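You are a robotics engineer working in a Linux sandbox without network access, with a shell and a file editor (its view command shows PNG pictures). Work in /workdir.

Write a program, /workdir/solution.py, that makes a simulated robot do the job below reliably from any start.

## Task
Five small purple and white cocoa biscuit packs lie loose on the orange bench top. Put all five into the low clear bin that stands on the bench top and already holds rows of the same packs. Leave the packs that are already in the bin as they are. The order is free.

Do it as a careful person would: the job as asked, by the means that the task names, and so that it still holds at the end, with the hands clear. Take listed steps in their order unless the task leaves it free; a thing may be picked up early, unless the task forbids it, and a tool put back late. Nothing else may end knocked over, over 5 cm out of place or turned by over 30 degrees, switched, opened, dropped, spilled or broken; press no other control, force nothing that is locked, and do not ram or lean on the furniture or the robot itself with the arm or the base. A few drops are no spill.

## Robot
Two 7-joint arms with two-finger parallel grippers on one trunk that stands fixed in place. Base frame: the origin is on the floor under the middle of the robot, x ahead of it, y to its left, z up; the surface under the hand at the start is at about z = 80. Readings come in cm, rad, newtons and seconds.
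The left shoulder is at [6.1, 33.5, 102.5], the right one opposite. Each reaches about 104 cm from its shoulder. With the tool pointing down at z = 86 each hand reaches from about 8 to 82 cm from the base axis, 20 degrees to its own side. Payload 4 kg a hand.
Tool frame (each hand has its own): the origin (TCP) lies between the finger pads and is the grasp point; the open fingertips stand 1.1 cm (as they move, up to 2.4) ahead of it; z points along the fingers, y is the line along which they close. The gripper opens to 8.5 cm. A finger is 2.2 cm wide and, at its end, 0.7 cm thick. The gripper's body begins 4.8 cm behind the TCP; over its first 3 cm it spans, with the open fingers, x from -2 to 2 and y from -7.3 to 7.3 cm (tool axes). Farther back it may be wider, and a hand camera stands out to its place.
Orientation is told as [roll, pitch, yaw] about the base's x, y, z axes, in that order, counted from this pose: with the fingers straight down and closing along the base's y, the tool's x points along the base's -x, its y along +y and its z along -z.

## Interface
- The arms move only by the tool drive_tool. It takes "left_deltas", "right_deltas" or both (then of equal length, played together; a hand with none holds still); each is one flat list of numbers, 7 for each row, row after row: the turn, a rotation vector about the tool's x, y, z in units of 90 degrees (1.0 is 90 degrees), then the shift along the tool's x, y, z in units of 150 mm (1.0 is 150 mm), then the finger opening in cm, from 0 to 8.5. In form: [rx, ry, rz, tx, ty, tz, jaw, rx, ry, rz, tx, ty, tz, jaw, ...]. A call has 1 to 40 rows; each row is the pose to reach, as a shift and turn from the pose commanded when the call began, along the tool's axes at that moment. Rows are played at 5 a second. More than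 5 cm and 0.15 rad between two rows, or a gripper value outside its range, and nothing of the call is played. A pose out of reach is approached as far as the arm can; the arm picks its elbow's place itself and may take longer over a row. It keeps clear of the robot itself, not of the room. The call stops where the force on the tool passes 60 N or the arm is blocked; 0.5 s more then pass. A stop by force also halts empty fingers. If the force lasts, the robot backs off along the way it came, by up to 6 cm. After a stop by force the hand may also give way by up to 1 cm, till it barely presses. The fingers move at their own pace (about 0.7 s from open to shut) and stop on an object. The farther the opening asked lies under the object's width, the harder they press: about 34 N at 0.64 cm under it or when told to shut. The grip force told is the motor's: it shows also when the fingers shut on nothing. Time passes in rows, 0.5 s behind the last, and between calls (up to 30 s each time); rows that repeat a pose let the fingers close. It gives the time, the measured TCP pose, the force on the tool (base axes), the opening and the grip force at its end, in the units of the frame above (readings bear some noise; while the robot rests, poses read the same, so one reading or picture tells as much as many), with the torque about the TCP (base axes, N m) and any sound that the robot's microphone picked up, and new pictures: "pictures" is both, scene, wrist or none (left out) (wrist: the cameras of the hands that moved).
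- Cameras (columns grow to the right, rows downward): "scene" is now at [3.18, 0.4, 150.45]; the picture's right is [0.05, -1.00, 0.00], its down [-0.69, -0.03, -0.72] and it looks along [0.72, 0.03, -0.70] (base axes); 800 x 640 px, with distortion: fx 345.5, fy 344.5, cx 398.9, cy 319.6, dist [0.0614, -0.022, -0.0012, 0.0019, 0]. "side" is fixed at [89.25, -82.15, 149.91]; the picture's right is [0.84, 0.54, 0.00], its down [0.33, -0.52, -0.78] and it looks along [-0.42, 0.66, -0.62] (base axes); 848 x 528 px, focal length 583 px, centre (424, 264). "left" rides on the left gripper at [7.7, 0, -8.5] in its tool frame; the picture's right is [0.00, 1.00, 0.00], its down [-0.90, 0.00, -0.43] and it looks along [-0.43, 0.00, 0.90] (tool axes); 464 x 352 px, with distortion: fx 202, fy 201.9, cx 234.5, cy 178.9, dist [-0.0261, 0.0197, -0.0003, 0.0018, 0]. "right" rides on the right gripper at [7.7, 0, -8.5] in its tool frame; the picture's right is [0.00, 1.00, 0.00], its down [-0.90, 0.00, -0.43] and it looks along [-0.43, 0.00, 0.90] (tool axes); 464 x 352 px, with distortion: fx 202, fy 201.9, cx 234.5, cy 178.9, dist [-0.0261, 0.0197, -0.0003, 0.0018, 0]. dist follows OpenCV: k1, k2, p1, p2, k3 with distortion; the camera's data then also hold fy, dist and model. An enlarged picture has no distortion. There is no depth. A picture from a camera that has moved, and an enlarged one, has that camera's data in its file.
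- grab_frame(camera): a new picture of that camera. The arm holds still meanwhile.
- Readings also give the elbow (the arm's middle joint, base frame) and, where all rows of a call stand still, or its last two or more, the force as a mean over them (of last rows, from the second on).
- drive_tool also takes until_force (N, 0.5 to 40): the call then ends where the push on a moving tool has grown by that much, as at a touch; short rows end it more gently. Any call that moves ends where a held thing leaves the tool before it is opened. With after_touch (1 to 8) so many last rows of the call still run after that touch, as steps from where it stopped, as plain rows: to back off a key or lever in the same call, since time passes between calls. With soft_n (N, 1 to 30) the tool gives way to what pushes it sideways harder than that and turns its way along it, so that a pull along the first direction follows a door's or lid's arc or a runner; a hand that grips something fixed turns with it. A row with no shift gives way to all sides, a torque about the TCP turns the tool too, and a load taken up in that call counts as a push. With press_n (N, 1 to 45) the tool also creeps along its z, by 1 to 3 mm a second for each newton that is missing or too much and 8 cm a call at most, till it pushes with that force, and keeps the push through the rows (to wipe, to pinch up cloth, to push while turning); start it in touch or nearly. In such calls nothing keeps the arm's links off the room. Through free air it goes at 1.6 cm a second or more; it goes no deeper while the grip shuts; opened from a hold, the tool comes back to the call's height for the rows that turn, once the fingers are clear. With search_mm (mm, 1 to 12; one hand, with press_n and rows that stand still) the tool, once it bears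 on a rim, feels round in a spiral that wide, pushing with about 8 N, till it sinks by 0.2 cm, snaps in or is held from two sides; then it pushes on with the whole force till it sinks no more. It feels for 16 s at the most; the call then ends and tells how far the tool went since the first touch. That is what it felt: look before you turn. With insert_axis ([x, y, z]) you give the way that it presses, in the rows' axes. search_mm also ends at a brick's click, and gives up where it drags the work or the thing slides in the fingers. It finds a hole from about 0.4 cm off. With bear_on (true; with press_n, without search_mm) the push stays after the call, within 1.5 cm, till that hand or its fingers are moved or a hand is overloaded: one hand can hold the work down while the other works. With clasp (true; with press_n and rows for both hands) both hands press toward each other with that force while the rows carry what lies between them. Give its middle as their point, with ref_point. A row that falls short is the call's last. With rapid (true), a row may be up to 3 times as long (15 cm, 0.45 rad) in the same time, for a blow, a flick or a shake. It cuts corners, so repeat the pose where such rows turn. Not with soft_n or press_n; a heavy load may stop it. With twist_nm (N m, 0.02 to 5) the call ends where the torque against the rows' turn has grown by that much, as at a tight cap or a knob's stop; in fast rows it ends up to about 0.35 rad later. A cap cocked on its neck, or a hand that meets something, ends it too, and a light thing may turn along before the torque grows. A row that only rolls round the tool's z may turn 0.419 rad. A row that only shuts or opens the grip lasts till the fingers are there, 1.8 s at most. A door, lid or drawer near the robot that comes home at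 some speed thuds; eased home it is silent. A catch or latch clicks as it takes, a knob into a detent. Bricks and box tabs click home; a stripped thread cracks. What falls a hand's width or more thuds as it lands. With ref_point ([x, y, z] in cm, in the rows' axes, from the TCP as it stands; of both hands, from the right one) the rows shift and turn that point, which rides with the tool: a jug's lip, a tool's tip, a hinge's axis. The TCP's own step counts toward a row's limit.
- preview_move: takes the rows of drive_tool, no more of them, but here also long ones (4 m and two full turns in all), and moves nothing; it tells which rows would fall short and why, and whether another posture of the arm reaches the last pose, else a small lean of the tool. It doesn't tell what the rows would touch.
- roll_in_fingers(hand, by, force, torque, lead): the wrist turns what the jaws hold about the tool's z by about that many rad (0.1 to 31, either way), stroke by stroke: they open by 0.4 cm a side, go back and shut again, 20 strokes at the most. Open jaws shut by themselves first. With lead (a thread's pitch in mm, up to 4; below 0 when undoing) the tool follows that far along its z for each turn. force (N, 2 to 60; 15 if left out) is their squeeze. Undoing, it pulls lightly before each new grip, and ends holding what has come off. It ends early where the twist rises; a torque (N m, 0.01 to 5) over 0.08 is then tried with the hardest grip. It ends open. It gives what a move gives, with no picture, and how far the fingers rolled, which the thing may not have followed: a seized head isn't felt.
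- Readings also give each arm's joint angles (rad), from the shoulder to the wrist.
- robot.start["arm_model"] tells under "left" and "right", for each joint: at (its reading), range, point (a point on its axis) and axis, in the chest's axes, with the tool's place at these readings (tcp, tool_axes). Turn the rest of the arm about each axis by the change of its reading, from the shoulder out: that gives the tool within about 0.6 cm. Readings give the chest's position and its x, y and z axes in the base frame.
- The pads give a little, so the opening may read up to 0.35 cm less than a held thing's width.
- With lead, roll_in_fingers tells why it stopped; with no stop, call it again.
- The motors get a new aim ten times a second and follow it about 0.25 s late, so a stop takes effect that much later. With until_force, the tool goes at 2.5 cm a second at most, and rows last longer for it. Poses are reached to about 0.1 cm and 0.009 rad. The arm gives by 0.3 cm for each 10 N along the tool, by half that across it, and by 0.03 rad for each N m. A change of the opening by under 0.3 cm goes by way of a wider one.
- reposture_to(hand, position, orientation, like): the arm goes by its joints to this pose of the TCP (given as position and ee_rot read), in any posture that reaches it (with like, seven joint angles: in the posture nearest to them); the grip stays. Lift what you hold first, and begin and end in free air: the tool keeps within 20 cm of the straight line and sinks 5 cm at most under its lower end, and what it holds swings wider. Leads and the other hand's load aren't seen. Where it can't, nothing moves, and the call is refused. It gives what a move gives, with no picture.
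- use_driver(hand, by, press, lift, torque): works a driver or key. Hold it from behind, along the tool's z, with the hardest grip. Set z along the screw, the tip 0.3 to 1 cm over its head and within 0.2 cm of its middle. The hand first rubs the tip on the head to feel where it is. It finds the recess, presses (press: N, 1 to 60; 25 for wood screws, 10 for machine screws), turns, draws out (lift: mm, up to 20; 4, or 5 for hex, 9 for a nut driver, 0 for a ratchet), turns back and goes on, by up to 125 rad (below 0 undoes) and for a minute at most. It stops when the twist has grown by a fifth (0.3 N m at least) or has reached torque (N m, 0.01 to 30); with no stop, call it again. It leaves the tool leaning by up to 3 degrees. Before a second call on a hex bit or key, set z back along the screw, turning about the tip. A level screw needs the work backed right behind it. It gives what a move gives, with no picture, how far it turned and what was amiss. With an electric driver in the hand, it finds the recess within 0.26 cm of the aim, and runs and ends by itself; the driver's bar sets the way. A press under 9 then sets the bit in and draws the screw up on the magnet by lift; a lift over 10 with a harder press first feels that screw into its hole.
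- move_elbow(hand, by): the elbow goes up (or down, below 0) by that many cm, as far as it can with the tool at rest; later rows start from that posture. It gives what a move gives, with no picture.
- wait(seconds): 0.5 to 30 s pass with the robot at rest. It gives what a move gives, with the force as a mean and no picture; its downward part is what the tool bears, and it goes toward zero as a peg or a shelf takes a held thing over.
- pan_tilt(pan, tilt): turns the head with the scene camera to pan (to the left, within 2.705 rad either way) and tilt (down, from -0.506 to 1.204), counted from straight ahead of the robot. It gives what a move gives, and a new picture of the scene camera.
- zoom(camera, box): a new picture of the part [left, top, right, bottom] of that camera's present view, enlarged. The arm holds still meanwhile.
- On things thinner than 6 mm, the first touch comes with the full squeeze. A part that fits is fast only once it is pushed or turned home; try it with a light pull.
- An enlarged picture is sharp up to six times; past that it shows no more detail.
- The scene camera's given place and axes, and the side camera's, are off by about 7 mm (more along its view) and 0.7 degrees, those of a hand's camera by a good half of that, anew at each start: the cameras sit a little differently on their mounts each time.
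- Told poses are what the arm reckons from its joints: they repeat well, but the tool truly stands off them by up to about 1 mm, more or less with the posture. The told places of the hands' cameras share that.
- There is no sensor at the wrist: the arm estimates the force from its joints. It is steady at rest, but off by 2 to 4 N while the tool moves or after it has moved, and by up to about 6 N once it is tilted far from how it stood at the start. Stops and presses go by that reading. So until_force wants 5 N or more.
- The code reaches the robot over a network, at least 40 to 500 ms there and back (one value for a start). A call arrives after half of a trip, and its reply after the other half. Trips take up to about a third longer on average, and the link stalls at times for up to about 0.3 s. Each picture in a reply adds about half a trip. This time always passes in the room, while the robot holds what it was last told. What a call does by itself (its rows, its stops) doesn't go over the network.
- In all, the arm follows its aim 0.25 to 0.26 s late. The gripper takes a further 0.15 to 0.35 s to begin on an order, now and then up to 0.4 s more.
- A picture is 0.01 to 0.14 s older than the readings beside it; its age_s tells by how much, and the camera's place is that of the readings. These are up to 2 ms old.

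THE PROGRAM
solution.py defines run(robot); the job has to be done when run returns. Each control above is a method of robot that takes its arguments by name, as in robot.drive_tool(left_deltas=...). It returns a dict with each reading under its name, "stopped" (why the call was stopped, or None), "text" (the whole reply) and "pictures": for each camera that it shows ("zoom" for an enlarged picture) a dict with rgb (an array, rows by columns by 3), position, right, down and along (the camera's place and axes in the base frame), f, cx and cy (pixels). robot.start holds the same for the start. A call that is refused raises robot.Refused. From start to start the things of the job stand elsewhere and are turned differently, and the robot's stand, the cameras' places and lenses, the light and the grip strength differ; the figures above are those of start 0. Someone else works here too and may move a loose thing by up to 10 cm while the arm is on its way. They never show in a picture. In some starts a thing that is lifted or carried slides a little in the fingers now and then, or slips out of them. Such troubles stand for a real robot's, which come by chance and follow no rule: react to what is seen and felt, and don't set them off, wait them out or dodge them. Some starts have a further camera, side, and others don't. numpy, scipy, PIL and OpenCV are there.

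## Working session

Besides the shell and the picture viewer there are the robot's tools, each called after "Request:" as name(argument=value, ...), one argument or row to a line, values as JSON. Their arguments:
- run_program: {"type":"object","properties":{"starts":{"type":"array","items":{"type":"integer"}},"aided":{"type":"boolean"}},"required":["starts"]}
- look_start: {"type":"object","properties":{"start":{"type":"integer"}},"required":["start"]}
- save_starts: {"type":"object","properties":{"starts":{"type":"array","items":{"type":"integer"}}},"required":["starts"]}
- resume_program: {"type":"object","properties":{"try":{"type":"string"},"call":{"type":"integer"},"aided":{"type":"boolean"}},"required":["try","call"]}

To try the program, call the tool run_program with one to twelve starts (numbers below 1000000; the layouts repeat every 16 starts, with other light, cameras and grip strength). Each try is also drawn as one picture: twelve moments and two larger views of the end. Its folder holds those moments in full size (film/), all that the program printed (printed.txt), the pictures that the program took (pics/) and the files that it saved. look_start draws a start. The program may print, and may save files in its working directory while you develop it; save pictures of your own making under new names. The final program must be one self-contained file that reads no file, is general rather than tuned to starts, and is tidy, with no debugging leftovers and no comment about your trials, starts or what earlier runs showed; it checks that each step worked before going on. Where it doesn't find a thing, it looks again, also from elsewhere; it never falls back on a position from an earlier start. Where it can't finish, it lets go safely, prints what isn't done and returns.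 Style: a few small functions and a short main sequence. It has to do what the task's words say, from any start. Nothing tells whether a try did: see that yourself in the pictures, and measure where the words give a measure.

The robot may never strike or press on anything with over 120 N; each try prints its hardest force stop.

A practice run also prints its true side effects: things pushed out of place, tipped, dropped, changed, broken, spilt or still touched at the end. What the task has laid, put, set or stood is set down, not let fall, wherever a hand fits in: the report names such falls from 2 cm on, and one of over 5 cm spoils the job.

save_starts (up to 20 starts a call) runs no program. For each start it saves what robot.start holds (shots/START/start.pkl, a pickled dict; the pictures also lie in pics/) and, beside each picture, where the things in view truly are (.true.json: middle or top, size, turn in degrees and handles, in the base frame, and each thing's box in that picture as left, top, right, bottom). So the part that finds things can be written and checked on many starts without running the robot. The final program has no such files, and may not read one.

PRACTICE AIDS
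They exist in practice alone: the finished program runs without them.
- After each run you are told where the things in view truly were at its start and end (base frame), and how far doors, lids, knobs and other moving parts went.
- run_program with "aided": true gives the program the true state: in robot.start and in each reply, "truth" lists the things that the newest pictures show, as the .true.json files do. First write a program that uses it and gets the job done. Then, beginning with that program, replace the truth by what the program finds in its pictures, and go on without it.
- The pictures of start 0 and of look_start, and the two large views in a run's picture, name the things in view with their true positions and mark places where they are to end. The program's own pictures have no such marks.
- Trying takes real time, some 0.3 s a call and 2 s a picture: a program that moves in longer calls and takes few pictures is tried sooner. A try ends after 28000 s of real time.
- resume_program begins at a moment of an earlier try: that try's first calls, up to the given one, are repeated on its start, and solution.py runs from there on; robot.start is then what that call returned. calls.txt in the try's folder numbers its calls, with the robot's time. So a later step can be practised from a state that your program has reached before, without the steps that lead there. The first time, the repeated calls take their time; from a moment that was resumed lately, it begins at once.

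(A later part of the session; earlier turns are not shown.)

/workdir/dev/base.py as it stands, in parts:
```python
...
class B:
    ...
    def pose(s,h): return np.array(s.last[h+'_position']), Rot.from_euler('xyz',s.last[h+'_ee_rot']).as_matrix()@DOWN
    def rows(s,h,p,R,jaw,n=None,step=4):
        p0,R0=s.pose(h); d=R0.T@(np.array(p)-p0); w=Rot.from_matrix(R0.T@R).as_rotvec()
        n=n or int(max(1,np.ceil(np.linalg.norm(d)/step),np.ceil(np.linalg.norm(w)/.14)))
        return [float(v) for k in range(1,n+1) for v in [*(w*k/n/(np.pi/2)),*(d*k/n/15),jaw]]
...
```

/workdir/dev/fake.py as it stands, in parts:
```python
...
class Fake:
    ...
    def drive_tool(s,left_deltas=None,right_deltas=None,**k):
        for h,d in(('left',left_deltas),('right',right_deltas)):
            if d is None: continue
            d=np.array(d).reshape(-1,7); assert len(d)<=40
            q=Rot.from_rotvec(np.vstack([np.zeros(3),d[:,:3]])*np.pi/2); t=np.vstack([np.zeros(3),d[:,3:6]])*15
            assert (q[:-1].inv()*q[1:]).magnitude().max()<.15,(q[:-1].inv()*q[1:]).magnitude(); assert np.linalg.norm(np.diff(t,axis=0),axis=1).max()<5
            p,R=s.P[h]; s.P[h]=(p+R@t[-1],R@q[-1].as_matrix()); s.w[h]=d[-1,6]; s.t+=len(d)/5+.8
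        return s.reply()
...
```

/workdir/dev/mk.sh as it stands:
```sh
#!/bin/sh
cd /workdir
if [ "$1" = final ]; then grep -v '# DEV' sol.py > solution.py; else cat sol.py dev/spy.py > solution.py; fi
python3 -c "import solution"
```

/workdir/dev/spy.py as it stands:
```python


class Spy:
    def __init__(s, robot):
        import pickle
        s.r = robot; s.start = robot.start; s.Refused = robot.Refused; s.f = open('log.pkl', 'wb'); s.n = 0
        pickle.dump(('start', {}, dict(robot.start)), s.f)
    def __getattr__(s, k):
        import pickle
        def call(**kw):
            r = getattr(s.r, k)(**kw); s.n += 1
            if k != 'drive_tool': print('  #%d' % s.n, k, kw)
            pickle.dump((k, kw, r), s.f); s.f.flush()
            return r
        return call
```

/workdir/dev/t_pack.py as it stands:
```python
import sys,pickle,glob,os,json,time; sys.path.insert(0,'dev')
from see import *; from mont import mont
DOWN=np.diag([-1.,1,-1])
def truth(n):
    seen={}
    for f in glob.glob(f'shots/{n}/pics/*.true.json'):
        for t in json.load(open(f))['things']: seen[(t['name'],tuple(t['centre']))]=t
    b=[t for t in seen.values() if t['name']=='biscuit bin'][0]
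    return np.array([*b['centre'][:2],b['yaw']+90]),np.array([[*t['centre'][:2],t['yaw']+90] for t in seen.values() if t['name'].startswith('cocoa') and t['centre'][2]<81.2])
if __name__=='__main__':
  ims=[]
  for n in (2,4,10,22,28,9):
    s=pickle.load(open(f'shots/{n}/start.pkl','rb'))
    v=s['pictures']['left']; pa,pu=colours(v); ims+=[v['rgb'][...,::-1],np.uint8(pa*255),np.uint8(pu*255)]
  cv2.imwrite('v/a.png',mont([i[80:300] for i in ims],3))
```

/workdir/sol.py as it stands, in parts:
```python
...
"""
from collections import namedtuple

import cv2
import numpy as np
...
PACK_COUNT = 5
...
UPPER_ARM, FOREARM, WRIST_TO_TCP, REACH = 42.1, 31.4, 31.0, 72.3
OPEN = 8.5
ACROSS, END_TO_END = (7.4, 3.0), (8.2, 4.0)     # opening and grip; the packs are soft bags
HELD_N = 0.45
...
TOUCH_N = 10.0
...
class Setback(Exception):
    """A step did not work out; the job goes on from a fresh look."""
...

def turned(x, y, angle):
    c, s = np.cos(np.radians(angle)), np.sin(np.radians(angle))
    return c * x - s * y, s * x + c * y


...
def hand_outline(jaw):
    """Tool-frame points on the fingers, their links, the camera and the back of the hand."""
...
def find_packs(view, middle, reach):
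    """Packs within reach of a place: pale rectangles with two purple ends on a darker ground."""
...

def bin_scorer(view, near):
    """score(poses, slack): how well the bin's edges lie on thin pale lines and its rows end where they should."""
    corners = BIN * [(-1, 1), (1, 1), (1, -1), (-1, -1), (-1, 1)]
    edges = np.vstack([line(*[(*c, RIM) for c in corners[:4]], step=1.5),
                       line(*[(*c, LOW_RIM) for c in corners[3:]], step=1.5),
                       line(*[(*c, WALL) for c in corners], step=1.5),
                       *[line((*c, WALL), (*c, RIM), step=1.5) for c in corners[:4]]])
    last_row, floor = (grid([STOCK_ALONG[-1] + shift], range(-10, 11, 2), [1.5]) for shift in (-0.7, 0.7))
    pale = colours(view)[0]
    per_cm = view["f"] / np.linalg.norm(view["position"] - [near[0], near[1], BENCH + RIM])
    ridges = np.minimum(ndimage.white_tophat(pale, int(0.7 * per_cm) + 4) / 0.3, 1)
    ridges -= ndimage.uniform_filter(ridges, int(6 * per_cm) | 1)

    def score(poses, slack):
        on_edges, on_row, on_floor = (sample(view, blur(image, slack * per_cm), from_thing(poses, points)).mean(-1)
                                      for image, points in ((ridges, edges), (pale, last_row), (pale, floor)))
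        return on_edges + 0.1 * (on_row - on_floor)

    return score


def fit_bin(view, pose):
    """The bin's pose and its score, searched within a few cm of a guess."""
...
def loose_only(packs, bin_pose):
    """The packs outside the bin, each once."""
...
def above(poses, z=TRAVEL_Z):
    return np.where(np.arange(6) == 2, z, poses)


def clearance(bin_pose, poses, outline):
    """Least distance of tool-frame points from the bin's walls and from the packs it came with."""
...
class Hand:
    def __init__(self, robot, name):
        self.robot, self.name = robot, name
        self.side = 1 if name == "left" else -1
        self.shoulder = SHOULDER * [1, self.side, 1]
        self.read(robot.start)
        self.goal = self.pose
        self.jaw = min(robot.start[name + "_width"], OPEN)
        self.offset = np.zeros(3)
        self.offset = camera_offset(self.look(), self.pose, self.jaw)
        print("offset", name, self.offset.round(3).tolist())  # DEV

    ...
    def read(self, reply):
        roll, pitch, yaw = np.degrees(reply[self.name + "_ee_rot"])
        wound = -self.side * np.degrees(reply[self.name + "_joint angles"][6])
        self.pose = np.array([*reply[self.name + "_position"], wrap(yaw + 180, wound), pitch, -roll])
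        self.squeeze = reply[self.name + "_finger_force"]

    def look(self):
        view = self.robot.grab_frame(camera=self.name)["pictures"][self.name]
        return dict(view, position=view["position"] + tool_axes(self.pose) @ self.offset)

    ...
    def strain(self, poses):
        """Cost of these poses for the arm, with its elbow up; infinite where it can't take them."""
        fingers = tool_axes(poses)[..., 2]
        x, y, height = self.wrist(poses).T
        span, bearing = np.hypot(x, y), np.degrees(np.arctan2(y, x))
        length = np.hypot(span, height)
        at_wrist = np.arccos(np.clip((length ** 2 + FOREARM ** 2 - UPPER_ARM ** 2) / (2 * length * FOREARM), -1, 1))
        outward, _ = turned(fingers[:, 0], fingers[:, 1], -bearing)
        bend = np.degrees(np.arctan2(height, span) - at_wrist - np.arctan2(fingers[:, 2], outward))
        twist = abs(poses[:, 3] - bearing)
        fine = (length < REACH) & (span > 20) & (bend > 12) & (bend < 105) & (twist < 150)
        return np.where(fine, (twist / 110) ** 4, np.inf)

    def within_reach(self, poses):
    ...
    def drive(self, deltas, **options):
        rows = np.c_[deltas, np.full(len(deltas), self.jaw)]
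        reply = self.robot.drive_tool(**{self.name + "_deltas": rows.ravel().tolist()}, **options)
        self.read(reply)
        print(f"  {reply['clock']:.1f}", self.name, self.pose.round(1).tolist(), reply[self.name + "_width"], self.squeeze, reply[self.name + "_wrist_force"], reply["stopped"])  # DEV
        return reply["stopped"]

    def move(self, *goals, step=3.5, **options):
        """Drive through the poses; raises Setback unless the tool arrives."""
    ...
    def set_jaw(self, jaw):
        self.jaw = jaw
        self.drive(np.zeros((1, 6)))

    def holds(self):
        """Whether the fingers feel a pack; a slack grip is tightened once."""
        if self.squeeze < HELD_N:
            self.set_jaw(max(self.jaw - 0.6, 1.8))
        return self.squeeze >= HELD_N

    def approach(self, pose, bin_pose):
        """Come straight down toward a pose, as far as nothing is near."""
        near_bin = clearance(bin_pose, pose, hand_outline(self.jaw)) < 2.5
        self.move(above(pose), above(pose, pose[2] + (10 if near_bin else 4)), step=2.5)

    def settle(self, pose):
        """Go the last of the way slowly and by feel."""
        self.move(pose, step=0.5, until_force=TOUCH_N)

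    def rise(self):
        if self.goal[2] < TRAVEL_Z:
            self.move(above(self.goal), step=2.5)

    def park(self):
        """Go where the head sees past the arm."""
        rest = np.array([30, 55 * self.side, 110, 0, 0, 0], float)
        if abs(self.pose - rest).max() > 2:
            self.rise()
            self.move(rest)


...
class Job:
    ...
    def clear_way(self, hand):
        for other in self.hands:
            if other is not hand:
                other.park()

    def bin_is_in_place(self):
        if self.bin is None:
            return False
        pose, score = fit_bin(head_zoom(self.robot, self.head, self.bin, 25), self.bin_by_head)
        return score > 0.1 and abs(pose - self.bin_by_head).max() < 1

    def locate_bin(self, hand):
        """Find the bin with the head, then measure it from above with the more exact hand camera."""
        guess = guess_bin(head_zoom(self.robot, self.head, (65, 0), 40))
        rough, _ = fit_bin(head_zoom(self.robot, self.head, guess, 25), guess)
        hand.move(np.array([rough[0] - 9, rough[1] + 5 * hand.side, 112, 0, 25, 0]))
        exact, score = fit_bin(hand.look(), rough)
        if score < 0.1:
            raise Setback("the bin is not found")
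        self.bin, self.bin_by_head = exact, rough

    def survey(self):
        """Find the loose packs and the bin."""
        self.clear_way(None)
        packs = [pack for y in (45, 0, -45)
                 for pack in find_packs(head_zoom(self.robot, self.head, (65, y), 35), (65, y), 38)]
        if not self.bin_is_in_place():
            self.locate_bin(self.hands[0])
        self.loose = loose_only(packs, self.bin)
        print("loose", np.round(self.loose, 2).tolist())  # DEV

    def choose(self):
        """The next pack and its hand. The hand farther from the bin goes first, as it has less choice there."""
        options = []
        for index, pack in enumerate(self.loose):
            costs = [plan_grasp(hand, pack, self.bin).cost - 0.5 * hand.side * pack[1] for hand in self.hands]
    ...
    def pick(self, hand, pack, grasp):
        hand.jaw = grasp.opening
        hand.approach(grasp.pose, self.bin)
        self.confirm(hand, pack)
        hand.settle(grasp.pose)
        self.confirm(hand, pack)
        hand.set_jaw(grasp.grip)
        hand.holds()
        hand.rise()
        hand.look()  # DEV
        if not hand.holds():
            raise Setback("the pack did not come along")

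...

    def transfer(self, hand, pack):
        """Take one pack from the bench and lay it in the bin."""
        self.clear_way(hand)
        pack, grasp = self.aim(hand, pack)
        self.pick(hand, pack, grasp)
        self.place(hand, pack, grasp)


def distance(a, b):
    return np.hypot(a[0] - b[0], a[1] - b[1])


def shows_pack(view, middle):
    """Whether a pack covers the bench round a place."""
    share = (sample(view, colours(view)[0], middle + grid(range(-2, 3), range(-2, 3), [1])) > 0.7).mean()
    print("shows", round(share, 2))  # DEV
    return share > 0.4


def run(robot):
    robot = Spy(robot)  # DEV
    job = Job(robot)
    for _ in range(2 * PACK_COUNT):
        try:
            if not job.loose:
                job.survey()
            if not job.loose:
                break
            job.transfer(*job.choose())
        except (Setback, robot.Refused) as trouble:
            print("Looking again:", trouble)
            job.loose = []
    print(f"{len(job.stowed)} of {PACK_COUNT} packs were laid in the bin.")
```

```bash
cd /workdir && cp sol.py dev/sol_v1.py && python3 - <<'E'
s=open('sol.py').read()
s=s.replace("from collections import namedtuple\n","from collections import namedtuple\nfrom contextlib import suppress\n")
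# helpers into their sections
a=s.index("def distance(a, b):"); b=s.index("def shows_pack"); c=s.index("def run(robot):")
dist,shows=s[a:b],s[b:c]; s=s[:a]+s[c:]
s=s.replace("def turned(x, y, angle):",dist+"def turned(x, y, angle):")
s=s.replace("def bin_scorer(",shows+"def bin_scorer(",1)
s=s.replace('''        self.goal = self.pose
        self.jaw = min''','''        self.goal = self.pose
        self.failed = []        # poses that did not work out
        self.jaw = min''')
s=s.replace('''        return np.where(fine, (twist / 110) ** 4, np.inf)
''','''        failures = sum((abs(poses - pose) < [3, 3, np.inf, 25, 15, 15]).all(-1) for pose in self.failed)
        return np.where(fine, (twist / 110) ** 4 + 4 * failures, np.inf)
''')
s=s.replace('''        reply = self.robot.drive_tool(**{self.name + "_deltas": rows.ravel().tolist()}, **options)
''','''        try:
            reply = self.robot.drive_tool(**{self.name + "_deltas": rows.ravel().tolist()}, **options)
        except self.robot.Refused as refusal:
            raise Setback(f"a move was refused ({refusal})") from refusal
''')
s=s.replace('''                self.goal = self.pose
                raise''','''                self.goal = self.pose
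                self.failed.append(goals[-1])
                raise''')
a=s.index("    def holds(self):"); b=s.index("    def rise(self):")
s=s[:a]+'''    def holds(self):
        """Whether the fingers feel a pack; a slack grip is tightened step by step."""
        for jaw in (self.jaw, self.jaw - 0.6, TIGHTEST):
            if self.squeeze < HELD_N:
                self.set_jaw(max(jaw, TIGHTEST))
        return self.squeeze >= HELD_N

    def feel_to(self, pose):
        """Go slowly, and stop at a touch."""
        self.move(pose, step=0.5, until_force=TOUCH_N)

    def approach(self, pose, bin_pose):
        """Come straight down to just above a pose, by feel if the bin is near."""
        self.move(above(pose))
        if clearance(bin_pose, pose, hand_outline(self.jaw)) < 2.5:
            self.feel_to(above(pose, pose[2] + 4))
        else:
            self.move(above(pose, pose[2] + 4), step=2.5)

'''+s[b:]
s=s.replace('''    def park(self):''','''    def look_down(self, place):
        """A picture from high above a place."""
        self.rise()
        self.move(np.array([place[0] - 9, place[1] + 5 * self.side, 112, 0, 25, 0]))
        return self.look()

    def park(self):''')
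s=s.replace('''        hand.move(np.array([rough[0] - 9, rough[1] + 5 * hand.side, 112, 0, 25, 0]))
        exact, score = fit_bin(hand.look(), rough)
''','''        exact, score = fit_bin(hand.look_down(rough), rough)
''')
s=s.replace("abs(pose - self.bin_by_head).max() < 1\n","abs(pose - self.bin_by_head).max() < 1.2\n")
s=s.replace('''        self.loose = loose_only(packs, self.bin)
        print("loose"''','''        self.loose = loose_only(packs, self.bin)
        for hand in self.hands:
            for place in ((65, 40 * hand.side), (70, 10 * hand.side)):
                if not self.loose and len(self.stowed) < PACK_COUNT:
                    self.clear_way(hand)
                    self.loose = loose_only(find_packs(hand.look_down(place), place, 35), self.bin)
        print("loose"''')
s=s.replace('''"""Find the loose packs and the bin."""''','''"""Find the bin and the loose packs; where the head misses packs, the hands look for them."""''')
s=s.replace("hand.settle(","hand.feel_to(")
s=s.replace('''        self.pick(hand, pack, grasp)
        self.place(hand, pack, grasp)
''','''        try:
            self.pick(hand, pack, grasp)
            self.place(hand, pack, grasp)
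        finally:
            if hand.jaw <= grasp.grip and hand.holds():
                self.put_back(hand, grasp)
''')
s=s.replace('''    def transfer(self, hand, pack):''','''    def put_back(self, hand, grasp):
        """Set the held pack down where it lay, or else right below the hand."""
        with suppress(Setback):
            hand.rise()
            hand.approach(grasp.pose, self.bin)
        with suppress(Setback):
            hand.feel_to(above(hand.goal, grasp.pose[2] + 0.3))
        hand.set_jaw(grasp.opening)

    def transfer(self, hand, pack):''')
s=s.replace("range(2 * PACK_COUNT)","range(4 * PACK_COUNT)")
s=s.replace('''    print(f"{len(job.stowed)} of {PACK_COUNT} packs were laid in the bin.")
''','''    for hand in job.hands:
        with suppress(Setback):
            hand.park()
    print(f"{len(job.stowed)} of {PACK_COUNT} packs were laid in the bin.")
''')
open('sol.py','w').write(s)
E
python3 dev/fake.py && dev/mk.sh && wc -l solution.py
```

```text
Traceback (most recent call last):
  File "/workdir/sol.py", line 641, in transfer
    self.pick(hand, pack, grasp)
    ~~~~~~~~~^^^^^^^^^^^^^^^^^^^
  File "/workdir/sol.py", line 600, in pick
    hand.holds()
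    ~~~~~~~~~~^^
  File "/workdir/sol.py", line 471, in holds
    for jaw in (self.jaw, self.jaw - 0.6, TIGHTEST):
                                          ^^^^^^^^
NameError: name 'TIGHTEST' is not defined

During handling of the above exception, another exception occurred:

Traceback (most recent call last):
  File "/workdir/dev/fake.py", line 38, in <module>
    with contextlib.redirect_stdout(o): sol.run(f)
                                        ~~~~~~~^^^
  File "/workdir/sol.py", line 657, in run
    job.transfer(*job.choose())
    ~~~~~~~~~~~~^^^^^^^^^^^^^^^
  File "/workdir/dev/fake.py", line 36, in tr
    def tr(j,h,p): old(j,h,p); left[:]=[q for q in left if q is not p]
                   ~~~^^^^^^^
  File "/workdir/sol.py", line 644, in transfer
    if hand.jaw <= grasp.grip and hand.holds():
                                  ~~~~~~~~~~^^
  File "/workdir/sol.py", line 471, in holds
    for jaw in (self.jaw, self.jaw - 0.6, TIGHTEST):
                                          ^^^^^^^^
NameError: name 'TIGHTEST' is not defined
```

```bash
cd /workdir && sed -i 's/^OPEN = 8.5$/OPEN, TIGHTEST = 8.5, 1.8/' sol.py && python3 dev/fake.py && dev/mk.sh && wc -l solution.py && python3 -m pyflakes sol.py
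```

```text
0 183 104 ['5 of 5 packs were laid in the bin.']
2 189 104 ['5 of 5 packs were laid in the bin.']
9 178 104 ['5 of 5 packs were laid in the bin.']
679 solution.py
python3.13: No module named pyflakes
```

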